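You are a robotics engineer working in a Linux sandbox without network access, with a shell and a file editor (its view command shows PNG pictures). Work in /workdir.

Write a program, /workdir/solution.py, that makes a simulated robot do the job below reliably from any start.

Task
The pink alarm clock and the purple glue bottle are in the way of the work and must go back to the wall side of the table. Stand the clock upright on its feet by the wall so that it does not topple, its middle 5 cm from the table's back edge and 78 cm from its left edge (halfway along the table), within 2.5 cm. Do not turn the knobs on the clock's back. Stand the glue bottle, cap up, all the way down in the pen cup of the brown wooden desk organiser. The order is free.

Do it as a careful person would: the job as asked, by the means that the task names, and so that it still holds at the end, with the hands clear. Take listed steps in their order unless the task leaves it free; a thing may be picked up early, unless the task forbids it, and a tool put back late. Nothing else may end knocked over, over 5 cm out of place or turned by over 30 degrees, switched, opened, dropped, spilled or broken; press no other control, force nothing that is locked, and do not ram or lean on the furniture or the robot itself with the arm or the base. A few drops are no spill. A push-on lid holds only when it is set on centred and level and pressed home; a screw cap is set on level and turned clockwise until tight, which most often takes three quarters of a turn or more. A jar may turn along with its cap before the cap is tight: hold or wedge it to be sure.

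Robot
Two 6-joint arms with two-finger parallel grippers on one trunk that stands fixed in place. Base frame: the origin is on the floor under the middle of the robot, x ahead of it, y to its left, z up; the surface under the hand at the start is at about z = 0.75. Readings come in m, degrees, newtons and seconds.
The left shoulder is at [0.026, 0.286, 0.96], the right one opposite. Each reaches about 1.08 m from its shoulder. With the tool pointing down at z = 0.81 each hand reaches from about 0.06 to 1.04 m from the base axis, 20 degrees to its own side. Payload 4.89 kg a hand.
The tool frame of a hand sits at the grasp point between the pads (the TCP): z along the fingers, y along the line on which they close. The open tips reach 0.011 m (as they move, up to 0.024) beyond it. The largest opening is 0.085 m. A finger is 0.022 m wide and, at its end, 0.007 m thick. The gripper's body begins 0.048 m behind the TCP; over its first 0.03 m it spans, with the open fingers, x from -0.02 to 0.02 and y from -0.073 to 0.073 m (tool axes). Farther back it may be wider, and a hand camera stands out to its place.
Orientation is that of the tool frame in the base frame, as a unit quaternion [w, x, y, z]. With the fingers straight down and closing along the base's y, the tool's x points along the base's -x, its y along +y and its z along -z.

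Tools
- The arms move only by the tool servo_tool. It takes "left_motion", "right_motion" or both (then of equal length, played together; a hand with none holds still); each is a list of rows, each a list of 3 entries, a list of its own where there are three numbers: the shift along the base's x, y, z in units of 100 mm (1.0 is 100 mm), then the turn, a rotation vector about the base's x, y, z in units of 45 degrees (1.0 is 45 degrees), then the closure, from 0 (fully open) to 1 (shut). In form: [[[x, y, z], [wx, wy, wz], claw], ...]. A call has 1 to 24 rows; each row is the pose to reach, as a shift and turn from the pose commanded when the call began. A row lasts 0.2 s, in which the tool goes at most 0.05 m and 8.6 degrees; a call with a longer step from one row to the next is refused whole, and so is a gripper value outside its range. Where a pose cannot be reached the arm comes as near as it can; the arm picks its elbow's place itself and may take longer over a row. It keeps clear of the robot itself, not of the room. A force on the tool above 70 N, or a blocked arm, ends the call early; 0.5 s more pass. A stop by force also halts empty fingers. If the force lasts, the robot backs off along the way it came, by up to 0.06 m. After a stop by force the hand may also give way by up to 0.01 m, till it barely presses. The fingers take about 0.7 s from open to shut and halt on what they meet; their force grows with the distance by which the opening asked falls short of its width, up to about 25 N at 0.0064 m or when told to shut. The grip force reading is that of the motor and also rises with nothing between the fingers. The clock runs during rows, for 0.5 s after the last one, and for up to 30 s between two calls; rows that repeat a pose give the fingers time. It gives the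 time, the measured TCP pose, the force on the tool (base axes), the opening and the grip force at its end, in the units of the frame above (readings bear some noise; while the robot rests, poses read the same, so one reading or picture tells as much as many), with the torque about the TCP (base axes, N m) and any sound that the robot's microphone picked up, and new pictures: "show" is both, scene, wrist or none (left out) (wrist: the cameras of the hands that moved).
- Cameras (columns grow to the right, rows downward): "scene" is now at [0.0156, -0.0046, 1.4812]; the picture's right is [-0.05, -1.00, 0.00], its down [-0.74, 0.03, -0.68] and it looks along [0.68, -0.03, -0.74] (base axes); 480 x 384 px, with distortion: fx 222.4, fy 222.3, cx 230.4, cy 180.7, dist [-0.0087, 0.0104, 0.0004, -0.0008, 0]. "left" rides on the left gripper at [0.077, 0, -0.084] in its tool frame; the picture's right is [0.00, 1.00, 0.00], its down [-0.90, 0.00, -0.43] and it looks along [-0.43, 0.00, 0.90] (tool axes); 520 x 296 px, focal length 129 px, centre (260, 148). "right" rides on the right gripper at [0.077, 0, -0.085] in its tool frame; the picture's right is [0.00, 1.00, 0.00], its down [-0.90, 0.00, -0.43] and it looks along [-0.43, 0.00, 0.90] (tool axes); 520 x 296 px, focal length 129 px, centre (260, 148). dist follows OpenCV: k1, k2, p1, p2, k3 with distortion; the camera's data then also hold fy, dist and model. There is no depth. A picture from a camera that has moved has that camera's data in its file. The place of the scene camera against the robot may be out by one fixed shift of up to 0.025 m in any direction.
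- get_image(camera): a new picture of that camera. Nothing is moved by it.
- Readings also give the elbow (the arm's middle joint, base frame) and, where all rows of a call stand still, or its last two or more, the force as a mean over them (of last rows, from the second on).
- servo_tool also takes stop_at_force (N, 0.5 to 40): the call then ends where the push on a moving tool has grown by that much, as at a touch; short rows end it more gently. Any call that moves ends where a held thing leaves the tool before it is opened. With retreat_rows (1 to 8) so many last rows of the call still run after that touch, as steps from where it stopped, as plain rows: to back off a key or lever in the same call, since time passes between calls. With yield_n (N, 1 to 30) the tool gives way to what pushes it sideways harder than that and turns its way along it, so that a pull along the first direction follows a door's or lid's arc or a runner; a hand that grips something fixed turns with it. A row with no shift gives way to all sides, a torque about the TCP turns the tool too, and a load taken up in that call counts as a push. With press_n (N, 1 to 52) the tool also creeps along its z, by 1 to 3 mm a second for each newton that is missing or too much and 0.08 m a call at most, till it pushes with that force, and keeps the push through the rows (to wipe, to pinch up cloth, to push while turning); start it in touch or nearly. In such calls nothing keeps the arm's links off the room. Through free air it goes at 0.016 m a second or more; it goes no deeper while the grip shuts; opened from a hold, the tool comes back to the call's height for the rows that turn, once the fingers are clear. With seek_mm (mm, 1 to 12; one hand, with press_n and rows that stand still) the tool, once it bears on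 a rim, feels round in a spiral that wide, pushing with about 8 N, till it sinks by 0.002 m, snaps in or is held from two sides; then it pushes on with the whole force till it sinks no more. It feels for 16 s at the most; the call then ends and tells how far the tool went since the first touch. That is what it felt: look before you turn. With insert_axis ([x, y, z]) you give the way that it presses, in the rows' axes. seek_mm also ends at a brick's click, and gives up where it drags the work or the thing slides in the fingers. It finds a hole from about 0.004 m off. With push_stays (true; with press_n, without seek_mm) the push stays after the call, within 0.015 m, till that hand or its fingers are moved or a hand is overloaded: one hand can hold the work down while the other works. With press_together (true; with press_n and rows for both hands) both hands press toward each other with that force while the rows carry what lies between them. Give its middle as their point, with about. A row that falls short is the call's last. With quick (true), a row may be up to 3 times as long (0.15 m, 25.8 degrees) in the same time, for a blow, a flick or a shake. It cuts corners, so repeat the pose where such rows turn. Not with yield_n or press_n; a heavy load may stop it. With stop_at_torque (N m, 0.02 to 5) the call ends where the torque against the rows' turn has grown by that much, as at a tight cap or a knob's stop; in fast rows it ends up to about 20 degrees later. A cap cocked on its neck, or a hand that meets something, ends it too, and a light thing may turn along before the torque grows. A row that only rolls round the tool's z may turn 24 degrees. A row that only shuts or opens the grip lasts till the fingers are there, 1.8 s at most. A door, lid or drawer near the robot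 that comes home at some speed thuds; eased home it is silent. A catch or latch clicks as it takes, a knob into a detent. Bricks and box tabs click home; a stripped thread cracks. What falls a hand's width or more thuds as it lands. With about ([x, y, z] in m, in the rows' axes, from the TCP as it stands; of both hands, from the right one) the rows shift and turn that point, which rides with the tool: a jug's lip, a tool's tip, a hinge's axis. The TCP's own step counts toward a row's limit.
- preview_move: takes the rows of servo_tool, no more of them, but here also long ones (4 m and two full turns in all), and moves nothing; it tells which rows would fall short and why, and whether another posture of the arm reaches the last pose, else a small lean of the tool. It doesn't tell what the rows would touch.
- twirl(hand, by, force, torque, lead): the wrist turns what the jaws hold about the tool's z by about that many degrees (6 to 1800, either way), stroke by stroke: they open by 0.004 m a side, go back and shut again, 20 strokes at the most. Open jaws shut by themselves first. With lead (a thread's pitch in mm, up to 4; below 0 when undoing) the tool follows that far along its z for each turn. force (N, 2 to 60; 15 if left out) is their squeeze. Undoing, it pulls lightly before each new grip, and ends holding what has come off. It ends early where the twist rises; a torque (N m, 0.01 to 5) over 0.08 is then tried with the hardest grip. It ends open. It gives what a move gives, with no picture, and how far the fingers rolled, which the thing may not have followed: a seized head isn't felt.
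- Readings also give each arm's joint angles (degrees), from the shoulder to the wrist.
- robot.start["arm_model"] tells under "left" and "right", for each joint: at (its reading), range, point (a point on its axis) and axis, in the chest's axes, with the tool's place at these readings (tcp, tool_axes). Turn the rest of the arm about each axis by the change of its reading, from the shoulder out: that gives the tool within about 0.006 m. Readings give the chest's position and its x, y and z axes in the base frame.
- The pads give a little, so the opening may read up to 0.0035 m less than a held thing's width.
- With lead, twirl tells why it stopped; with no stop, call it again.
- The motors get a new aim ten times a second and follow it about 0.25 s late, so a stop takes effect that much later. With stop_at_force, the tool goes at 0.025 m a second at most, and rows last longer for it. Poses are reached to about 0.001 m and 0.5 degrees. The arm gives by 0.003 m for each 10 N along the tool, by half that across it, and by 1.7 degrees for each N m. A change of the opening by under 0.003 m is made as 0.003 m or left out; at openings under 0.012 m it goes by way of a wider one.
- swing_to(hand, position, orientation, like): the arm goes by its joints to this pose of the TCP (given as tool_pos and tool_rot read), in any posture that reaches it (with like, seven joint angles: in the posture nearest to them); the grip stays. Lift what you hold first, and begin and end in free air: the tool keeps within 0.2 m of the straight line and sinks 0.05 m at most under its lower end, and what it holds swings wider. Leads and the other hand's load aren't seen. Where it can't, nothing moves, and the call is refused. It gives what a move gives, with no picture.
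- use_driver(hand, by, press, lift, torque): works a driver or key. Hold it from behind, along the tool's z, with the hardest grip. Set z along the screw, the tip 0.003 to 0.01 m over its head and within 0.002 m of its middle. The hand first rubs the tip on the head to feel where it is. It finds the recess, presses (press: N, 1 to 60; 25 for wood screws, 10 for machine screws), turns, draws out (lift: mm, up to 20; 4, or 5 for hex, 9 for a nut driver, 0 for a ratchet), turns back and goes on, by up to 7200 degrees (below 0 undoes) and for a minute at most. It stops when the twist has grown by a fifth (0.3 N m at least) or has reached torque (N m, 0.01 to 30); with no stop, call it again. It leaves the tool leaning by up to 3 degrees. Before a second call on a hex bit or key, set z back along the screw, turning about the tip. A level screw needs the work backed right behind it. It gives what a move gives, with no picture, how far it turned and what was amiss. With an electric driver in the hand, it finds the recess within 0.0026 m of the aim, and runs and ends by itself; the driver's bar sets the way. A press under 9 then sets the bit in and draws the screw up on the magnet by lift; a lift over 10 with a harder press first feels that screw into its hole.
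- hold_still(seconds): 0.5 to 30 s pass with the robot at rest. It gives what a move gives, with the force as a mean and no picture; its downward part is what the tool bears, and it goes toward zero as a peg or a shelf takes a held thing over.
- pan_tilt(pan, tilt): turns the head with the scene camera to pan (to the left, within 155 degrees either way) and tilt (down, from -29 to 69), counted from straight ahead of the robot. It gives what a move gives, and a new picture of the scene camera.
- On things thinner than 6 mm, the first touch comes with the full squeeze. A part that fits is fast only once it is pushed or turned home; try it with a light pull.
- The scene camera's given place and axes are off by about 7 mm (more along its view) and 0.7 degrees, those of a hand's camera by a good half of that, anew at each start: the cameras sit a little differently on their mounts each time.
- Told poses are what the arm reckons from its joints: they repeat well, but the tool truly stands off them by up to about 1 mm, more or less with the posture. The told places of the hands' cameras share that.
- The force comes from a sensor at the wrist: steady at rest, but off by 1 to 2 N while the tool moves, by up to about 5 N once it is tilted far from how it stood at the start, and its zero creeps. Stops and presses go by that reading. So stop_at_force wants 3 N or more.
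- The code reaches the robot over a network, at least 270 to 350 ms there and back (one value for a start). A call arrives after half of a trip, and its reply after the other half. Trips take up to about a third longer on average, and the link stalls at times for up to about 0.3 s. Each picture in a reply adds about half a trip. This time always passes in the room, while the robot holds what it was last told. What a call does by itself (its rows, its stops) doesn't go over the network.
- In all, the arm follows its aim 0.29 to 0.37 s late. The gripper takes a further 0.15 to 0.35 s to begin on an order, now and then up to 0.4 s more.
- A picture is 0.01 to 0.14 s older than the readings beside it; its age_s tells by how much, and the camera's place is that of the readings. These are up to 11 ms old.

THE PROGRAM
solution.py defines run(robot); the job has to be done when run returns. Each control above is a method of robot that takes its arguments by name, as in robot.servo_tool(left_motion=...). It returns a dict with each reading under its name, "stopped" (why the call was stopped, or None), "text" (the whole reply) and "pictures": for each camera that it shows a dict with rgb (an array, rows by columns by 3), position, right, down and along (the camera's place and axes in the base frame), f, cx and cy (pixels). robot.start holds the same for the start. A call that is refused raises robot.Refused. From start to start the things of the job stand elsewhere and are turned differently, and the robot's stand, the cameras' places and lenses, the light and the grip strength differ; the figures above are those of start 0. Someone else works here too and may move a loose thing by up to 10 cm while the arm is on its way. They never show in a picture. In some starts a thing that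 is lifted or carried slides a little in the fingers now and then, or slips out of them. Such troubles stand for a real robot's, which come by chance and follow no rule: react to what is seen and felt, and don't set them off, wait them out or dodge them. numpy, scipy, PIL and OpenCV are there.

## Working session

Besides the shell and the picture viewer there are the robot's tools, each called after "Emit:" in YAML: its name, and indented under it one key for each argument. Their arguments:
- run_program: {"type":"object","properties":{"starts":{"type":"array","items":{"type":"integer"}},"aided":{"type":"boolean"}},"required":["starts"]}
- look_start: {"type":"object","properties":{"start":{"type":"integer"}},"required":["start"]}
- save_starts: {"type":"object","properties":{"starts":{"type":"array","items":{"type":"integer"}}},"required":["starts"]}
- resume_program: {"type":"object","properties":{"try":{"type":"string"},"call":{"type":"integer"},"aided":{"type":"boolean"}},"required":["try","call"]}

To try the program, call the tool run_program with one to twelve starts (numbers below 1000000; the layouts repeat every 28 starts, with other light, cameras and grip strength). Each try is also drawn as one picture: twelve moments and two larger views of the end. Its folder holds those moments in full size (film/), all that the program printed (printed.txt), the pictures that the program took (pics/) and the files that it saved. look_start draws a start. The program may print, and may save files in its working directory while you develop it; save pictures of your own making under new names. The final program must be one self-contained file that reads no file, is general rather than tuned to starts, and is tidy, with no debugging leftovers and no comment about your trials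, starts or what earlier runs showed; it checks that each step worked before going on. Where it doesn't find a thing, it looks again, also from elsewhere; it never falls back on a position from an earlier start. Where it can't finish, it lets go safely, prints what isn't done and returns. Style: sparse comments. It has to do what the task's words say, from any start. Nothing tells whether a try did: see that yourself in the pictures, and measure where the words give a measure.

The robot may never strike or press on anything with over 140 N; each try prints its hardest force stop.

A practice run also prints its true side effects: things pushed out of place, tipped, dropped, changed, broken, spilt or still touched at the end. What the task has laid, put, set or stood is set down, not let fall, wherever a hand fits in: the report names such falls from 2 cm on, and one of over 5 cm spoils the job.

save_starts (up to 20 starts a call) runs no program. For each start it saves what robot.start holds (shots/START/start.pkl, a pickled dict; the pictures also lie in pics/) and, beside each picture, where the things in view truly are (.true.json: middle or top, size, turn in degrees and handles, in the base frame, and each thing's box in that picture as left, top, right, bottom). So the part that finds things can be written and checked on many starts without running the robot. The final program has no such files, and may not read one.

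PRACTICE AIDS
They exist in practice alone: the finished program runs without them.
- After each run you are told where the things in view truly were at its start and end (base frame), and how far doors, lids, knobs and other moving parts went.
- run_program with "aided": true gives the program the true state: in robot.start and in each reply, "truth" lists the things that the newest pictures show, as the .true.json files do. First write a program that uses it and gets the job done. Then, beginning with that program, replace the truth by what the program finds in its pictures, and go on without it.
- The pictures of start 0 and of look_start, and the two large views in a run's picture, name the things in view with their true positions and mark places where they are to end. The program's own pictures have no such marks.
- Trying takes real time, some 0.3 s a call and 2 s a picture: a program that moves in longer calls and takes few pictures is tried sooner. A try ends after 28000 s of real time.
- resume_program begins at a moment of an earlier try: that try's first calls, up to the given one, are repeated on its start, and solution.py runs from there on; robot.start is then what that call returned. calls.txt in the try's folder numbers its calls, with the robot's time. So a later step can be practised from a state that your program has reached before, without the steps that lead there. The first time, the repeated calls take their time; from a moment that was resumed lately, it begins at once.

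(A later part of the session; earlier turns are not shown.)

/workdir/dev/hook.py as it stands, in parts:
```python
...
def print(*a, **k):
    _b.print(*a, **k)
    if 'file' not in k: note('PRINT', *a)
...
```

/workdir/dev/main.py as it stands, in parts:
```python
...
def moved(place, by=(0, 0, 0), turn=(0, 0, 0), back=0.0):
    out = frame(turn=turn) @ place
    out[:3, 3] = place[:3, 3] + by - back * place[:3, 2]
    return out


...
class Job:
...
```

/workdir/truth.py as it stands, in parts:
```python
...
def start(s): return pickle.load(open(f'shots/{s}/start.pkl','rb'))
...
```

```bash
cd /workdir; cat dev/main.py | sed -n 460,900p
```

```text
        self.fix, self.fix_quality = np.zeros(6), 0.5
        self.shoulder = np.array([0.06, 0.42 * SIDE[hand], 0.96])
        self.rest = tool([0.65, 0.3 * SIDE[hand], 1.3], 0, 45)
        self.read(robot.start)

    def read(self, reply):
        w, *v = reply[self.hand + '_tool_rot']
        self.place = frame(reply[self.hand + '_tool_pos'], turn=Rotation.from_quat([*v, w]).as_rotvec())
        self.opening = reply[self.hand + '_opening']

    def yaw(self, place):
        """The hand's heading, counted so that the wrist stays between its stops."""
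        x, y, _ = placed(place, [0, 0, -0.242]) - self.shoulder
        pan = np.arctan2(y, x) + SIDE[self.hand] * np.arcsin(min(1, 0.134 / np.hypot(x, y)))
        return pan + (heading(place) - pan + np.pi) % (2 * np.pi) - np.pi

    def path(self, places, step, swing):
        path, last = [], self.place
        for place in places:
            yaw = UP * (self.yaw(place) - self.yaw(last)) * (np.cos(heading(place) - heading(last)) < 0.9)
            shift, turn = change(last, moved(place, turn=-yaw))
            angle = np.degrees(np.hypot(np.linalg.norm(turn[:2]), abs(turn[2]) + abs(yaw[2])))
            n = int(np.ceil(max(1, np.linalg.norm(shift) / step, angle / swing)))
            path += [moved(moved(last, shift * k / n, turn * k / n), turn=yaw * k / n) for k in range(1, n + 1)]
            last = place
        return path

    def rows(self, path):
        claw = float(np.clip(1 - self.asked / FULL_OPENING, 0, 1))
        changes = [change(self.place, place) for place in path]
        return {self.hand + '_motion': [[(shift * 10).tolist(), (turn * 4 / np.pi).tolist(), claw]
                                        for shift, turn in changes]}

    def reaches(self, *places):
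        paths = (self.path(places, step, 200 * step) for step in (0.1, 0.15, 0.25, 0.6))
        path = next(path for path in paths if len(path) <= 24)
        try:
            return 'fall short' not in self.robot.preview_move(**self.rows(path))['text']
        except self.robot.Refused:
            return False

    def send(self, path, **options):
        try:
            reply = self.robot.servo_tool(**self.rows(path), **options)
        except self.robot.Refused as error:
            raise Trouble(f'a move was refused: {error}')
        self.read(reply)
        if self.holding and ('left the tool' in (reply['stopped'] or '') or self.opening < self.least_opening):
            self.holding = None
            raise Trouble('it slipped out of the fingers')
        return reply['stopped']

    def go(self, *places, step=0.04, touch=None):
        """Moves through the places; with touch (N), tells whether a touch ended the move."""
        path = self.path(places, step, 7)
        for first in range(0, len(path), 24):
            piece = path[first:first + 24]
            stopped = self.send(piece, **({'stop_at_force': touch} if touch else {}))
            if stopped and touch:
                return True
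            if stopped or apart(self.place, piece[-1]) > 0.012:
                raise Trouble('the arm could not finish a move')
        return False

    def open(self, opening=FULL_OPENING):
        self.holding = None
        if opening != self.asked:
            self.asked = opening
            self.send([self.place] * 3)

    def let_go(self):
        """Opens just enough and draws the fingers back along their length."""
        if self.engaged:
            self.engaged = False
            self.open(min(FULL_OPENING, max(self.asked, self.opening + 0.008)))
            self.go(moved(self.place, back=0.07), step=0.012)
        self.open()

    def carry_back(self):
        if self.holding:
            route = self.holding.route
            self.go(at_height(self.place, route[-1][2, 3]), *route[::-1])

    def set_down(self):
        if self.holding:
            self.go(at_height(self.place, self.holding.hand[2, 3] - 0.015), step=0.005, touch=4)
            self.holding = None

    def retire(self):
        """Sets down what is still held, where it was taken if possible, and brings the hand clear."""
        for step in (self.carry_back, self.set_down):
            with suppress(Trouble):
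                step()
        if not self.holding:
            for step in (self.let_go, self.park):
                with suppress(Trouble):
                    step()

    def take(self, grip):
        self.asked = grip.width - grip.squeeze
        self.send([self.place] * 3)
        self.least_opening = grip.width - min(0.006, 0.7 * grip.squeeze)
        if not self.least_opening < self.opening < grip.width + 0.004:
            raise Trouble('the fingers did not close on it')
        self.holding = grip

    def look(self):
        picture = self.robot.get_image(camera=self.hand)['pictures'][self.hand]
        if self.fix_quality < 0.97 and self.opening > FULL_OPENING - 0.001:
            fix, quality = calibrate(picture, self.hand)
            if quality > self.fix_quality:
                self.fix, self.fix_quality = fix, quality
        return View(picture, self.fix)

    def park(self):
        if apart(self.place, self.rest) > 0.01:
            if self.place[2, 3] < 0.97:
                with suppress(Trouble):
                    self.go(at_height(self.place, 1.0))
            self.go(self.rest)

    def strain(self, hand):
        """How awkward a place of the hand is: the wrist likes to be ahead of the trunk at half stretch."""
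        wrist = placed(hand, [0.1, 0, -0.242])
        return ((np.linalg.norm(wrist - self.shoulder) - 0.55) / 0.2) ** 2 + 20 * max(0, 0.2 - wrist[0])


# The job

class Job:
    def __init__(self, robot):
        self.robot = robot
        self.arms = [Arm(robot, hand) for hand in SIDE]
        self.places, self.bad_grips = {}, []
        self.clock_middle = None

    def park(self, but=None):
        for arm in self.arms:
            if arm is not but:
                arm.park()

    def prepare(self):
        self.park()
        for arm in self.arms:
            arm.look()
        self.locate(CLOCK)

    def look_at(self, x, y):
        """A close picture of a point on the table, by whichever hand gets there most easily."""
        lookouts = [tool([min(x - short, 0.82), max(y, -0.4), 1.0], 0, lean) for short, lean in ((0.1, 25), (0, 0))]
        options = [(arm, lookout) for lookout in lookouts for arm in self.arms]
        for arm, lookout in sorted(options, key=lambda option: option[0].strain(option[1])):
            self.park(but=arm)
            path = at_height(arm.place, max(arm.place[2, 3], 1.0)), lookout
            if arm.reaches(*path):
                arm.go(*path)
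                return arm.look()
        return None

    def views(self):
        """Looks from one place after another, for as long as the caller goes on asking."""
        for pan, down in ((0, 47), (20, 55), (-20, 55)):
            self.park()
            yield View(self.robot.pan_tilt(pan=pan, tilt=down)['pictures']['scene'])
        for y in (0.05, -0.3, 0.4):
            yield from filter(None, (self.look_at(x, y) for x in (0.9, 0.65, 0.4)))

    def locate(self, thing):
        """The thing's place, made sure of in a close picture, and that picture."""
        for view in self.views():
            rough = thing.search(view)
            close = None if rough is None else self.look_at(*rough[:2, 3])
            place = None if close is None else thing.search(close, near=rough)
            if place is not None:
                self.places[thing] = place
                return place, close
        raise Trouble(f'{thing.name} was not found')

    def clock_goal(self):
        """Measures the table's left edge, then its back edge where the clock is to stand."""
        arm = self.arms[0]
        self.park()

        def measure(lookouts, axis, across, along):
            for lookout in lookouts:
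                if arm.reaches(lookout):
                    arm.go(lookout)
                    edge = table_edge(arm.look(), axis, across, along)
                    if edge is not None:
                        return edge
            raise Trouble("the table's edge was not found")

        left = measure([tool([x, y, 1.03], 0, 10) for x, y in ((0.7, 0.75), (0.6, 0.9), (0.6, 0.6))],
                       1, (0.4, 1.2), (0.45, 1.0))
        y = left - FROM_LEFT
        back = measure([tool([x, y + aside, 1.0], 0, 25) for x, aside in ((0.85, 0), (0.85, 0.55), (0.75, 0.3))],
                       0, (0.8, 1.3), (y - 0.4, left))
        return np.array([back - FROM_BACK, y, CLOCK.standing[2, 3]])

    def plan(self, thing, place, goal, wall):
        """The arm and the grip that take the thing from place to goal most easily."""
        def possible(hand):
            bulk = placed(hand, [[0, -0.05, -0.05], [0, 0.05, -0.05], [0.077, 0, -0.085], [0, 0, -0.242]])
            return hand[2, 2] < -0.45 and abs(hand[2, 1]) < 0.5 and (bulk[:, 0] + [0.025, 0.025, 0.03, 0.07]).max() < wall

        def cost(option):
            arm, grip = option
            start, end = grip.hand, grip.hand_for(goal)
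            low = placed(start, [[0, 0, 0.02], [0.04, 0, -0.06], [0.077, 0, -0.1], [0.077, 0, -0.16]])[:, :2]
            crowding = sum(max(0, 0.11 - np.linalg.norm(low - other, axis=1).min()) for other in self.others(thing))
            failures = sum(apart(start, hand) < 0.012 for hand in self.bad_grips)
            swing = abs(arm.yaw(end) - arm.yaw(start))
            return grip.cost + arm.strain(start) + arm.strain(end) + swing + 100 * crowding + 2 * failures

        grips = [grip for grip in thing.grips(place) if possible(grip.hand) and possible(grip.hand_for(goal))]
        options = sorted([(arm, grip) for arm in self.arms if not arm.holding for grip in grips], key=cost)
        for spare_reach, (arm, grip) in product((0.025, 0.008), options):
            self.park(but=arm)
            beyond = moved(grip.hand_for(goal), spare_reach * unit(goal[:3, 3] - arm.shoulder))
            if arm.reaches(*self.approach(grip), *self.route(thing, grip, goal),
                           moved(beyond, UP * thing.entry_height), beyond):
                return arm, grip
        raise OutOfReach('it is out of reach')

    def others(self, thing):
        return [place[:2, 3] for other, place in self.places.items() if other not in (thing, ORGANISER)]

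    @staticmethod
    def approach(grip):
        return moved(grip.hand, UP * 0.125, back=0.035), moved(grip.hand, UP * 0.035, back=0.035), grip.hand

    def route(self, thing, grip, goal):
        """Up, tilted as at the goal, across no higher than needed, and to where the goal is in full view."""
        end = grip.hand_for(goal)
        short = moved(end, [-0.13, 0, 0])
        track = np.linspace((grip.hand @ grip.held)[:2, 3], (short @ grip.held)[:2, 3], 40)
        blocked = any(np.linalg.norm(track - other, axis=1).min() < 0.06 + thing.width for other in self.others(thing))
        z = max(end[2, 3] + (0.17 if blocked else 0.08), grip.hand[2, 3] + 0.04)
        lifted = at_height(grip.hand, z)
        level = moved(end, lifted[:3, 3] - end[:3, 3], UP * (heading(lifted) - heading(end)))
        return lifted, level, at_height(short, z), moved(end, [-0.07, 0, thing.entry_height])

    @staticmethod
    def same_grip(thing, place, grip):
        return min(thing.grips(place), key=lambda new: apart(grip.hand, new.hand))

    def pick(self, thing, place, goal, wall):
        """Takes the thing, looking anew at each stage of the approach, and carries it up to the goal."""
        for _ in range(4):
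            arm, planned = self.plan(thing, place, goal, wall)
            self.bad_grips.append(planned.hand)
            arm.go(self.approach(planned)[0])
            above = arm.look()
            place = thing.search(above, near=place)
            if place is None:
                raise Trouble('it is no longer where it was seen')
            grip = self.same_grip(thing, place, planned)
            if apart(planned.hand, grip.hand) < 0.025:
                break
        else:
            raise Trouble('its place stays unclear')
        arm.open(thing.ajar)
        arm.go(self.approach(grip)[1], step=0.03)
        near = arm.look()
        place = thing.fit([above, near], place, LOOSE)[0]
        self.confirm(thing, near, place)
        grip = self.same_grip(thing, place, grip)
        arm.go(self.approach(grip)[1])
        arm.engaged = True
        arm.go(grip.hand, step=0.005, touch=8)
        if apart(arm.place, grip.hand) > 0.005:
            raise Trouble('something is in the way of the fingers')
        self.confirm(thing, arm.look(), place)
        grip.route = self.route(thing, grip, goal)
        arm.take(grip)
        self.bad_grips.pop()
        arm.go(grip.route[0], step=0.025)
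        arm.go(*grip.route[1:])
        return arm, grip

    def fetch(self, thing, goal):
        """Picks the thing for goal; if no arm can, first shifts it to the bare front of the table."""
        wall = goal[0, 3] + 0.035
        place = self.locate(thing)[0]
        with suppress(OutOfReach):
            return self.pick(thing, place, goal, wall)
        y = max((0.15, -0.1), key=lambda y: min([0.18] + [abs(y - other[1]) for other in self.others(thing)]))
        spot = moved(thing.lying if lies(place) else thing.standing, [wall - 0.62, y, 0])
        arm, grip = self.pick(thing, place, spot, wall)
        arm.go(moved(grip.hand_for(spot), UP * 0.05))
        self.lower(arm, spot)
        arm.let_go()
        return self.pick(thing, self.locate(thing)[0], goal, wall)

    @staticmethod
    def confirm(thing, view, place):
        seen = thing.fit([view], place, thing.slack(place))[0]
        if thing.cover(view, seen) < 0.45 or np.linalg.norm(change(place, seen)[0]) > 0.006:
            raise Trouble(f'{thing.name} has been moved')
        return seen

    @staticmethod
    def see_held(thing, arm, view):
        """Measures how the thing now sits in the fingers, where it may have slid and swung."""
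        grip = arm.holding
        guesses = [moved(arm.place, -UP * slide, swing * arm.place[:3, 1]) @ grip.held
                   for slide in (0, 0.008, 0.016, 0.024) for swing in (0, -0.15, 0.15)]
        fits = [thing.fit([view], guess, LOOSE) for guess in guesses]
        place = max(fits, key=lambda fit: fit[1] + 0.12 * (fit is fits[0]))[0]
        if thing.cover(view, place) < 0.45:
            raise Trouble('it does not sit in the fingers as it should')
        grip.held = np.linalg.inv(arm.place) @ place

    @staticmethod
    def lower(arm, goal):
        """Lowers the held thing on to goal by touch; tells by how much it stopped short."""
        hand = arm.holding.hand_for(goal)
        if not (arm.go(moved(hand, UP * 0.015), step=0.005, touch=3.5)
                or arm.go(moved(hand, UP * -0.012), step=0.0025, touch=3.5)):
            raise Trouble('nothing was felt under it')
        return arm.place[2, 3] - hand[2, 3]

    def check(self, arm, goal, test, complaint):
        if not test(arm.look()):
            view = self.look_at(*goal[:2, 3])
            if view is None or not test(view):
                raise Trouble(complaint)

    def put_bottle(self):
        def seat(spot=(0.001, 0.005)):
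            # The pens take up the front and the right of the cup.
            return organiser @ frame(ORGANISER.cup_floor + [*spot, BOTTLE.standing[2, 3] - TABLE_Z], yaw=-27)

        def seated(view):
            place = BOTTLE.fit([view], seat(), np.array([0.002, 0.002, 0.01, 0.03, 0.03, 0.001]))[0]
            return BOTTLE.cover(view, place, above=seat()[2, 3] + 0.028) > 0.7 and place[2, 3] < seat()[2, 3] + 0.008

        organiser, view = self.locate(ORGANISER)
        if seated(view):
            return
        arm, grip = self.fetch(BOTTLE, seat())
        view = arm.look()
        self.see_held(BOTTLE, arm, view)
        organiser = ORGANISER.search(view, near=organiser)
        if organiser is None:
            raise Trouble('the organiser is no longer where it was seen')
        for spot in ((0.001, 0.005), (0.001, 0.005), (0.0, 0.002), (0.003, 0.007), (-0.002, 0.006), (0.004, 0.003)):
            arm.go(moved(grip.hand_for(seat(spot)), UP * 0.145), step=0.015)
            view = arm.look()
            self.see_held(BOTTLE, arm, view)
            organiser = self.confirm(ORGANISER, view, organiser)
            above = moved(grip.hand_for(seat(spot)), UP * 0.145)
            # The fingers don't fit into the cup: they stop just over its rim.
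            rim = placed(organiser, ORGANISER.cup_floor)[2] + ORGANISER.cup_depth
            arm.go(above, moved(above, UP * (rim + 0.0015 - lowest_tip(above))), step=0.005, touch=4)
            if (arm.place @ grip.held)[2, 3] < seat()[2, 3] + 0.0195:
                break
            arm.go(above, step=0.015)
        else:
            raise Trouble('it does not go down into the cup')
        arm.let_go()
        self.places[BOTTLE] = seat()
        self.check(arm, seat(), seated, 'it is not seen all the way down in the cup')

    def put_clock(self):
        def stand(spot=(0.012, 0.005)):
            # A little toward the wall, the feet stay clear of what lies in front.
            return frame(self.clock_middle - CLOCK.middle + [*spot, 0])

        def stands(view):
            place, agreement = CLOCK.fit([view], goal, np.array([0.01, 0.01, 0.003, 0.05, 0.05, 0.15]))
            off = np.linalg.norm((placed(place, CLOCK.middle) - self.clock_middle)[:2])
            return agreement > 0.4 and tilt(place) < 6 and off < 0.021

        if self.clock_middle is None:
            self.clock_middle = self.clock_goal()
        arm, grip = self.fetch(CLOCK, stand())
        for spot in ((0.012, 0.005), (0.016, 0), (0.012, 0.005), (0.004, -0.002), (0.012, 0.011)):
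            goal = stand(spot)
            for height in (0.07, 0.045):
                self.see_held(CLOCK, arm, arm.look())
                arm.go(moved(grip.hand_for(goal), UP * height), step=0.015)
            if self.lower(arm, goal) < 0.004:
                break
            arm.go(moved(grip.hand_for(goal), UP * 0.06), step=0.015)
        else:
            raise Trouble('there is no free spot for its feet')
        arm.let_go()
        self.places[CLOCK] = goal
        self.check(arm, goal, stands, 'it is not seen upright at its place')

    def retire(self):
        for arm in self.arms:
            arm.retire()

    def attempt(self, step, what):
        for _ in range(ATTEMPTS):
            try:
                return step()
            except Trouble as trouble:
                reason = trouble
                print(f'{what}: {reason}')
            self.retire()
        print(f'Not done: {what} ({reason}).')


def run(robot):
    job = Job(robot)
    job.attempt(job.prepare, 'getting ready')
    job.attempt(job.put_bottle, 'standing the glue bottle in the pen cup')
    job.attempt(job.put_clock, 'standing the alarm clock by the wall')
    job.retire()
```

```bash
cd /workdir; ls runs | tail -30; cat dev/hook.py; cat runs/041_start2/notes.txt | head -120
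```

```text
039_start37
039_start39
039_start41
039_start42
039_start45
039_start56
039_start57
039_start58
039_start59
039_start60
040_start57
040_start61
040_start62
040_start63
040_start64
040_start65
040_start66
040_start67
040_start68
040_start69
040_start70
040_start85
041_start0
041_start2
041_start31
041_start32
041_start35
041_start36
041_start44
041_start9


# ---- development hook ----
import pickle as _pk
def note(*a):
    with open('notes.txt', 'a') as f, np.printoptions(suppress=True, linewidth=250, precision=4): print(*a, file=f)
def _d(p):
    if p is None: return None
    return '%s yaw %.1f tilt %.1f' % (np.round(p[:3, 3], 4), np.degrees(np.arctan2(-p[0, 1], p[1, 1])), tilt(p))
def _wrap(cls, name, show, static=False):
    f = getattr(cls, name)
    def g(*a, **k):
        _depth[0] += 1
        try: r = f(*a, **k)
        finally: _depth[0] -= 1
        s = show(a, r)
        if s: note('  ', name, s)
        return r
    setattr(cls, name, staticmethod(g) if static else g)
_depth = [0]
import inspect as _in
_wrap(Thing, 'search', lambda a, r: f'{a[0].name} {_d(r)}')
_wrap(Thing, 'fit', lambda a, r: None if any(f.function in ('search', 'see_held') for f in _in.stack(0)[:6]) else f'{a[0].name} {_d(r[0])} q {r[1]:.2f} moved {np.round(change(a[2], r[0])[0] * 1000, 1)} {np.round(np.degrees(change(a[2], r[0])[1]), 1)}')
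_wrap(Job, 'plan', lambda a, r: f'{r[0].hand} {_d(r[1].hand)}')
_wrap(Job, 'clock_goal', lambda a, r: f'{r}')
_wrap(Job, 'lower', lambda a, r: f'gap {r:.4f}', True)
_wrap(Job, 'see_held', lambda a, r: f'{a[0].name} {_d(a[1].place @ a[1].holding.held)} held {np.round(a[1].holding.held[:3, 3] * 1000, 1)}', True)
_wrap(Thing, 'cover', lambda a, r: f'{a[0].name} {_in.stack(0)[2].function} {r:.2f}')
_te, _cal = table_edge, calibrate
def table_edge(*a):
    r = _te(*a); note('   edge', a[1], r); return r
def calibrate(*a):
    r = _cal(*a); note('   calibrate', a[1], r[1]); return r
class _Proxy:
    def __init__(self, robot):
        self._r, self.start, self.Refused, self.log = robot, robot.start, robot.Refused, [('start', None, robot.start)]
    def __getattr__(self, name):
        def call(**k):
            try: r = getattr(self._r, name)(**k)
            except self.Refused as e:
                self.log.append((name, k, str(e))); note('REFUSED', name, e); raise
            self.log.append((name, k, r))
            if name == 'servo_tool':
                h = 'left' if 'left_motion' in k else 'right'
                note(len(self.log) - 1, 'servo', h, r['time_s'], r[h + '_tool_pos'], r[h + '_ft_force'], r[h + '_opening'], (r['stopped'] or '')[:70], [l for l in r['text'].split('\n') if 'sound' in l or 'heard' in l] or '')
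            elif name == 'preview_move':
                if 'fall short' in r['text']: note(len(self.log) - 1, 'preview', list(k), r['text'][:140].replace('\n', ' '))
            else:
                T = {t['name']: t for t in r.get('truth', [])}
                note(len(self.log) - 1, name, k, [(n[:6], T[n]['centre'], T[n]['yaw'], T[n]['tilt']) for n in ('alarm clock', 'glue bottle') if n in T] or '')
            return r
        return call
_run = run
import builtins as _b
def print(*a, **k):
    _b.print(*a, **k)
    if 'file' not in k: note('PRINT', *a)
def run(robot):
    p = _Proxy(robot)
    try: _run(p)
    finally: _pk.dump(p.log, open('calls.pkl', 'wb'))
1 servo left 2.4 [0.6495, 0.3004, 1.3005] [-0.2, -0.7, 0.4] 0.0852  
2 servo right 4.9 [0.6494, -0.2994, 1.3005] [-0.3, -2.8, 0.7] 0.0852  
3 get_image {'camera': 'left'} [('alarm ', [0.46, -0.091, 0.821], -90.0, 0), ('glue b', [0.328, -0.082, 0.818], -136.0, 0)]
   calibrate left 1.0
4 get_image {'camera': 'right'} [('alarm ', [0.46, -0.091, 0.821], -90.0, 0), ('glue b', [0.328, -0.082, 0.818], -136.0, 0)]
   calibrate right 1.0
5 pan_tilt {'pan': 0, 'tilt': 47} [('alarm ', [0.46, -0.091, 0.821], -90.0, 0), ('glue b', [0.328, -0.082, 0.818], -136.0, 0)]
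   search the alarm clock [ 0.461  -0.0857  0.811 ] yaw 2.0 tilt 0.0
7 servo right 12.0 [0.4606, -0.0863, 1.0] [0.1, 0.0, 0.0] 0.0852  
8 get_image {'camera': 'right'} [('alarm ', [0.46, -0.091, 0.821], -90.0, 0), ('glue b', [0.328, -0.082, 0.818], -136.0, 0)]
   search the alarm clock [ 0.4579 -0.0905  0.811 ] yaw -1.6 tilt 0.0
9 servo right 15.9 [0.6507, -0.3001, 1.3002] [-0.3, -3.0, 0.8] 0.0852  
10 pan_tilt {'pan': 0, 'tilt': 47} [('alarm ', [0.46, -0.091, 0.821], -90.0, 0), ('glue b', [0.328, -0.082, 0.818], -136.0, 0)]
   search the glue bottle [ 0.3345 -0.0766  0.818 ] yaw 1.1 tilt 0.0
12 servo left 22.2 [0.3341, -0.0769, 0.9994] [-0.2, 0.1, 0.3] 0.0852  
13 get_image {'camera': 'left'} [('alarm ', [0.46, -0.091, 0.821], -90.0, 0), ('glue b', [0.328, -0.082, 0.818], -136.0, 0)]
   search the glue bottle [ 0.3284 -0.0829  0.818 ] yaw -0.3 tilt 0.0
14 servo left 26.9 [0.6508, 0.3005, 1.3006] [0.2, -0.8, 0.5] 0.0852  
15 servo right 30.8 [0.2975, -0.0577, 0.9987] [0.3, -0.4, -0.1] 0.0  
16 servo right 32.3 [0.297, -0.0582, 0.8902] [0.0, 0.0, 0.9] 0.0  
17 servo right 36.2 [0.3634, -0.1103, 0.8858] [-0.2, -0.2, -0.1] 0.0  ['heard: thud']
18 servo right 37.8 [0.364, -0.1118, 0.9993] [0.1, 0.3, -1.1] 0.0  
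19 servo right 40.3 [0.364, -0.1117, 0.9995] [0.0, 0.3, -0.9] 0.0852  
20 servo right 43.6 [0.6499, -0.3004, 1.3008] [-0.2, -2.3, 0.5] 0.0852  
PRINT tipped toward -39
21 pan_tilt {'pan': 0, 'tilt': 47} [('alarm ', [0.46, -0.091, 0.821], -90.0, 0), ('glue b', [0.388, -0.123, 0.765], -127.0, 90)]
   search the desk organiser [ 0.9631 -0.1808  0.796 ] yaw -0.2 tilt 0.0
23 servo right 48.6 [0.8192, -0.18, 0.9995] [-0.3, -1.7, 0.5] 0.0852  
24 get_image {'camera': 'right'} [('alarm ', [0.46, -0.091, 0.821], -90.0, 0), ('glue b', [0.388, -0.123, 0.765], -127.0, 90)]
   search the desk organiser [ 0.9657 -0.1806  0.7961] yaw -0.1 tilt 0.0
   fit the glue bottle [ 0.9667 -0.1287  0.8234] yaw -27.1 tilt 0.2 q 0.04 moved [-0.1  0.4  1.4] [-0.2 -0.  -0. ]
   cover the glue bottle seated 0.14
25 servo right 52.4 [0.6503, -0.3007, 1.2994] [-0.1, -2.9, 0.3] 0.0848  
26 pan_tilt {'pan': 0, 'tilt': 47} [('alarm ', [0.46, -0.091, 0.821], -90.0, 0), ('glue b', [0.388, -0.123, 0.765], -127.0, 90)]
   search the glue bottle [ 0.3781 -0.1138  0.7956] yaw -36.8 tilt 92.0
28 servo right 58.0 [0.3784, -0.1138, 1.0] [0.5, 0.5, -0.1] 0.0848  
29 get_image {'camera': 'right'} [('alarm ', [0.46, -0.091, 0.821], -90.0, 0), ('glue b', [0.388, -0.123, 0.765], -127.0, 90)]
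   search the glue bottle [ 0.3861 -0.1223  0.769 ] yaw -37.0 tilt 92.1
   plan right [ 0.4105 -0.1405  0.7802] yaw -37.0 tilt 132.9
31 servo right 61.8 [0.4315, -0.155, 0.9296] [1.6, 1.7, -0.9] 0.0852  
32 get_image {'camera': 'right'} [('alarm ', [0.46, -0.091, 0.821], -90.0, 0), ('glue b', [0.388, -0.123, 0.765], -127.0, 90)]
   search the glue bottle [ 0.3867 -0.1218  0.7686] yaw -37.3 tilt 89.7
33 servo right 64.4 [0.4314, -0.1553, 0.9296] [1.2, 1.5, -1.0] 0.0548  
34 servo right 66.0 [0.43, -0.155, 0.8411] [0.9, 0.8, 0.3] 0.0548  
35 get_image {'camera': 'right'} [('alarm ', [0.465, -0.083, 0.821], -85.0, 0), ('glue b', [0.388, -0.123, 0.765], -127.0, 90)]
   fit the glue bottle [ 0.3864 -0.1219  0.7705] yaw -37.3 tilt 87.1 q 0.99 moved [-0.3 -0.1  1.8] [-2.9 -1.   0.1]
   fit the glue bottle [ 0.3862 -0.1219  0.7709] yaw -37.3 tilt 86.5 q 0.99 moved [-0.2  0.   0.4] [-1.5  0.3 -0. ]
   cover the glue bottle confirm 1.00
36 servo right 67.7 [0.4289, -0.1526, 0.8459] [1.8, 0.9, -1.4] 0.0548  
37 servo right 69.7 [0.4249, -0.1494, 0.8312] [1.1, 1.3, -0.1] 0.0548 stopped in row 5 (right hand): the force on the tool changed by as muc 
PRINT standing the glue bottle in the pen cup: something is in the way of the fingers
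38 servo right 71.6 [0.4249, -0.1495, 0.8312] [1.0, 1.3, -0.8] 0.0628  
39 servo right 73.7 [0.4625, -0.1775, 0.8833] [1.9, 1.9, -1.0] 0.0628  
40 servo right 75.9 [0.4624, -0.1773, 0.8833] [1.7, 1.8, -0.9] 0.0852  
41 servo right 77.4 [0.4626, -0.1771, 1.0005] [1.3, 1.0, -0.9] 0.0848  
42 servo right 82.0 [0.6496, -0.2997, 1.299] [-0.3, -2.4, 1.0] 0.0848  
43 pan_tilt {'pan': 0, 'tilt': 47} [('alarm ', [0.469, -0.073, 0.821], -88.0, 0), ('glue b', [0.388, -0.123, 0.765], -127.0, 90)]
   search the desk organiser [ 0.963 -0.181  0.796] yaw -0.1 tilt 0.0
45 servo right 87.8 [0.8203, -0.1813, 1.0005] [-0.6, -1.6, 0.0] 0.0852  
46 get_image {'camera': 'right'} [('alarm ', [0.469, -0.073, 0.821], -88.0, 0), ('glue b', [0.388, -0.123, 0.765], -127.0, 90)]
   search the desk organiser [ 0.9665 -0.1807  0.796 ] yaw 0.1 tilt 0.0
   fit the glue bottle [ 0.9673 -0.1287  0.8261] yaw -26.9 tilt 0.5 q 0.04 moved [-0.1  0.5  4.1] [-0.5 -0.1 -0. ]
   cover the glue bottle seated 0.16
47 servo right 91.3 [0.6501, -0.3004, 1.3] [-0.3, -3.4, 0.5] 0.0848  
48 pan_tilt {'pan': 0, 'tilt': 47} [('alarm ', [0.469, -0.073, 0.821], -88.0, 0), ('glue b', [0.388, -0.123, 0.765], -127.0, 90)]
   search the glue bottle [ 0.3849 -0.1158  0.7808] yaw -37.4 tilt 90.6
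50 servo right 97.0 [0.3849, -0.1159, 1.0003] [0.4, -0.4, 0.5] 0.0848  
51 get_image {'camera': 'right'} [('alarm ', [0.469, -0.073, 0.821], -88.0, 0), ('glue b', [0.388, -0.123, 0.765], -127.0, 90)]
   search the glue bottle [ 0.3848 -0.1227  0.7788] yaw -36.7 tilt 94.6
   plan right [ 0.4102 -0.1417  0.7869] yaw -36.7 tilt 120.4
53 servo right 101.3 [0.4346, -0.159, 0.9296] [2.3, 2.0, -0.7] 0.0848  
54 get_image {'camera': 'right'} [('alarm ', [0.469, -0.073, 0.821], -88.0, 0), ('glue b', [0.388, -0.123, 0.765], -127.0, 90)]
   search the glue bottle [ 0.387  -0.1224  0.7693] yaw -37.2 tilt 89.7
55 servo right 104.0 [0.4347, -0.1592, 0.9294] [2.1, 1.9, -0.8] 0.0548  
56 servo right 105.7 [0.434, -0.159, 0.8358] [2.4, 1.0, -0.8] 0.0548  
57 get_image {'camera': 'right'} [('alarm ', [0.469, -0.073, 0.821], -88.0, 0), ('glue b', [0.388, -0.123, 0.765], -127.0, 90)]
   fit the glue bottle [ 0.3868 -0.1225  0.7711] yaw -37.1 tilt 87.2 q 1.00 moved [-0.2 -0.1  1.8] [ 0.2 -3.3  0.1]
   fit the glue bottle [ 0.3867 -0.1224  0.7712] yaw -37.0 tilt 86.8 q 1.00 moved [-0.1  0.   0.1] [ 0.3 -0.7  0.1]
   cover the glue bottle confirm 1.00
58 servo right 107.4 [0.4328, -0.1581, 0.839] [1.8, 1.4, -0.8] 0.0552  
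59 servo right 111.2 [0.4104, -0.1409, 0.7834] [2.3, 0.8, -1.1] 0.0548  
60 get_image {'camera': 'right'} [('alarm ', [0.468, -0.064, 0.821], -92.0, 0), ('glue b', [0.388, -0.123, 0.765], -127.0, 90)]
   fit the glue bottle [ 0.386  -0.1216  0.7688] yaw -37.0 tilt 88.3 q 0.98 moved [-0.8  0.8 -2.3] [0.8 0.8 0.1]
   cover the glue bottle confirm 1.00
61 servo right 113.9 [0.4106, -0.141, 0.7835] [2.3, 1.7, -1.6] 0.03  
62 servo right 116.9 [0.4105, -0.1414, 1.0233] [1.9, 1.3, -1.8] 0.03  
63 servo right 122.6 [0.828, -0.1241, 1.023] [-0.2, -2.3, 0.4] 0.03  
64 servo right 123.9 [0.8874, -0.1249, 1.0084] [-0.5, -2.1, 0.6] 0.03  
65 get_image {'camera': 'right'} [('alarm ', [0.468, -0.064, 0.821], -92.0, 0), ('glue b', [0.903, -0.133, 0.978], -133.0, 3)]
   cover the glue bottle see_held 0.96
   see_held the glue bottle [ 0.9016 -0.1315  0.9773] yaw -25.3 tilt 0.7 held [ 5.1  0.4 34.5]
   search the desk organiser [ 0.9657 -0.1801  0.7963] yaw 0.0 tilt 0.0
66 servo right 126.6 [0.9529, -0.1214, 0.9981] [0.2, -2.4, 0.8] 0.03  
67 get_image {'camera': 'right'} [('alarm ', [0.468, -0.064, 0.821], -92.0, 0), ('glue b', [0.968, -0.13, 0.967], -135.0, 3)]
   cover the glue bottle see_held 0.96
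   see_held the glue bottle [ 0.966  -0.1285  0.9667] yaw -25.4 tilt 1.9 held [ 5.6  0.1 34.3]
   fit the desk organiser [ 0.9654 -0.1798  0.7968] yaw -0.1 tilt 0.1 q 0.82 moved [-0.3  0.2  0.5] [-0.   0.  -0.1]
   cover the desk organiser confirm 0.91
68 servo right 133.2 [0.9533, -0.1206, 0.8843] [0.2, -2.7, 0.8] 0.03  
69 servo right 134.8 [0.9525, -0.1208, 0.8701] [0.2, -2.6, 0.4] 0.03  
70 servo right 136.7 [0.9524, -0.1208, 0.8701] [0.2, -2.5, 1.0] 0.038  
71 servo right 138.8 [0.917, -0.1002, 0.9259] [0.5, -2.2, -0.3] 0.038  
72 servo right 141.0 [0.9169, -0.1, 0.9266] [0.3, -1.9, 0.6] 0.0852  
73 get_image {'camera': 'right'} [('alarm ', [0.468, -0.064, 0.821], -92.0, 0), ('glue b', [0.968, -0.129, 0.822], -132.0, 0)]
   fit the glue bottle [ 0.9679 -0.1269  0.8231] yaw -27.1 tilt 1.3 q 0.31 moved [1.4 1.4 0.4] [ 1.2 -0.5 -0. ]
   cover the glue bottle seated 1.00
74 servo right 142.9 [0.9168, -0.1001, 0.9998] [0.3, -1.8, 0.6] 0.0852  
75 servo right 146.2 [0.6493, -0.3001, 1.2997] [0.3, -2.7, 0.4] 0.0852  
```

```bash
cd /workdir; grep -h cover runs/041_*/notes.txt | head -100; awk 'length>120{print FILENAME": "FNR": "length}' dev/main.py
```

```text
   cover the glue bottle seated 0.05
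   cover the glue bottle confirm 1.00
   cover the glue bottle confirm 1.00
   cover the glue bottle see_held 0.99
   cover the glue bottle see_held 1.00
   cover the desk organiser confirm 0.82
   cover the glue bottle seated 1.00
   cover the glue bottle seated 0.14
   cover the glue bottle confirm 1.00
   cover the glue bottle seated 0.16
   cover the glue bottle confirm 1.00
   cover the glue bottle confirm 1.00
   cover the glue bottle see_held 0.96
   cover the glue bottle see_held 0.96
   cover the desk organiser confirm 0.91
   cover the glue bottle seated 1.00
   cover the glue bottle seated 0.14
   cover the glue bottle confirm 1.00
   cover the glue bottle confirm 0.99
   cover the glue bottle see_held 1.00
   cover the glue bottle see_held 0.98
   cover the desk organiser confirm 0.86
   cover the glue bottle seated 0.99
   cover the glue bottle seated 0.15
   cover the glue bottle confirm 1.00
   cover the glue bottle confirm 1.00
   cover the glue bottle see_held 1.00
   cover the glue bottle see_held 1.00
   cover the desk organiser confirm 0.92
   cover the glue bottle seated 1.00
   cover the glue bottle seated 0.12
   cover the glue bottle confirm 1.00
   cover the glue bottle confirm 0.93
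   cover the glue bottle see_held 0.94
   cover the glue bottle see_held 0.94
   cover the desk organiser confirm 0.92
   cover the glue bottle seated 1.00
   cover the glue bottle seated 0.16
   cover the glue bottle confirm 1.00
   cover the glue bottle confirm 1.00
   cover the glue bottle see_held 0.98
   cover the glue bottle see_held 0.98
   cover the desk organiser confirm 0.94
   cover the glue bottle seated 1.00
   cover the glue bottle seated 0.08
   cover the glue bottle confirm 1.00
   cover the glue bottle confirm 0.94
   cover the glue bottle see_held 0.96
   cover the glue bottle see_held 0.94
   cover the desk organiser confirm 0.94
   cover the glue bottle seated 1.00
   cover the glue bottle seated 0.07
   cover the glue bottle confirm 1.00
   cover the glue bottle confirm 1.00
   cover the glue bottle see_held 1.00
   cover the glue bottle see_held 0.99
   cover the desk organiser confirm 0.88
   cover the glue bottle seated 1.00
dev/main.py: 663: 122
```

```bash
cd /workdir; grep -h PRINT runs/03[0-9]_*/notes.txt runs/040_*/notes.txt | sort | uniq -c; cat dev/x_tip.py; cat dev/summ.py; cat mk.sh
```

```text
     10 PRINT standing the alarm clock by the wall: it slipped out of the fingers
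      5 PRINT standing the glue bottle in the pen cup: it slipped out of the fingers
     13 PRINT standing the glue bottle in the pen cup: the arm could not finish a move

_job_run = _run
def _run(robot):
    job = Job(robot)
    job.prepare()
    place = job.locate(BOTTLE)[0]
    rng = np.random.default_rng(int(robot.start['pictures']['scene']['rgb'].sum()))
    p = place[:3, 3]
    a = rng.uniform(-110, 110) if p[0] < 0.36 else rng.uniform(-180, 180)
    d = np.array([np.cos(np.radians(a)), np.sin(np.radians(a)), 0])
    arm = job.arms[int(p[1] < 0.05)]
    job.park(but=arm)
    arm.asked = 0.0
    s = p - 0.04 * d
    arm.go(tool([s[0], s[1], 1.0], 0, 0))
    arm.go(tool([s[0], s[1], 0.89], 0, 0))
    e = p + 0.045 * d
    arm.go(tool([e[0], e[1], 0.885], 0, 0), step=0.006)
    arm.go(tool([e[0], e[1], 1.0], 0, 0))
    arm.open()
    job.park()
    print('tipped toward', round(a))
    job.attempt(job.put_bottle, 'standing the glue bottle in the pen cup')
    job.retire()
import sys,re,pickle
for d in sys.argv[1:]:
    n=open(d+'/notes.txt').read().split('\n')
    out=[]
    last=None
    for i,l in enumerate(n):
        if 'see_held' in l:
            key=l.split()[2]
            if key!=last: out.append(key[0].upper()+re.search(r'held (\[.*\])',l[12:]).group(1).replace('  ',' ')+'t'+re.search(r'tilt ([\d.]+)',l).group(1))
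            last=key
        elif 'PRINT' in l: out.append('!'+l.split(': ')[-1][:28]); last=None
        elif 'force on the tool' in l: out.append('F%.3f'%float(re.search(r'\[.*?, .*?, (.*?)\]',l).group(1)))
        elif 'lower gap' in l: out.append('gap'+l.split()[-1])
        elif l.strip().startswith('plan'): out.append(l.split()[1][0]+l.split()[-1].split('.')[0])
    L=pickle.load(open(d+'/calls.pkl','rb'))
    gf=[round(max(c[2]['left_gripper_force'],c[2]['right_gripper_force'])) for i,c in enumerate(L) if c[0]=='servo_tool' and isinstance(c[2],dict) and L[i-1][0]=='get_image' and len(list(c[1].values())[0])==3 and max(c[2]['left_gripper_force'],c[2]['right_gripper_force'])>3]
    print(d.split('/')[-1],gf,' '.join(out))
#!/bin/bash
cd /workdir; cat dev/main.py "$@" > solution.py; python3 -m py_compile solution.py
```

```bash
cd /workdir; grep -l "could not finish" runs/03[0-9]_*/notes.txt runs/040_*/notes.txt | while read f; do echo $f $(grep -c "could not finish" $f); done; grep -B8 -m1 "could not finish" $(grep -l "could not finish" runs/03[0-9]_*/notes.txt | tail -1)
```

```text
runs/039_start57/notes.txt 13
   fit the glue bottle [0.3535 0.0213 0.818 ] yaw -2.7 tilt 0.2 q 1.00 moved [ 0.1 -0.  -0.5] [ 0.  -0.   0.2]
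39 servo right 56.3 [0.3468, 0.0333, 0.847] [-1.4, -0.6, -0.1] 0.0307  
40 servo right 58.7 [0.3477, 0.0326, 1.0199] [-1.6, -0.6, -0.9] 0.0307  
41 servo right 63.5 [1.0045, -0.1229, 1.0059] [-2.0, -1.2, -1.2] 0.0307  
42 get_image {'camera': 'right'} 
   see_held the glue bottle [ 1.0166 -0.1287  0.9749] yaw -25.5 tilt 1.5 held [17.7  0.3 28.8]
   search the desk organiser [ 1.0332 -0.1819  0.796 ] yaw -19.0 tilt 0.0
43 servo right 65.8 [1.0175, -0.1226, 1.0022] [-8.5, -1.3, -1.7] 0.0307  
PRINT standing the glue bottle in the pen cup: the arm could not finish a move
```

```bash
cd /workdir; cat > dev/x_shift.py <<'E'

_pick = Job.pick
_done = set()
def _shifted(self, thing, place, goal, wall):
    if thing not in _done:
        _done.add(thing)
        rng = np.random.default_rng(int(self.robot.start['pictures']['scene']['rgb'].sum()) + len(_done))
        a = rng.uniform(0, 6.28)
        place = moved(place, rng.uniform(0.05, 0.1) * np.array([np.cos(a), np.sin(a), 0]))
        print('pretend', thing.name, np.round(place[:2, 3], 3))
    return _pick(self, thing, place, goal, wall)
Job.pick = _shifted
E
./mk.sh dev/hook.py dev/x_shift.py
```

```text
(no output)
```

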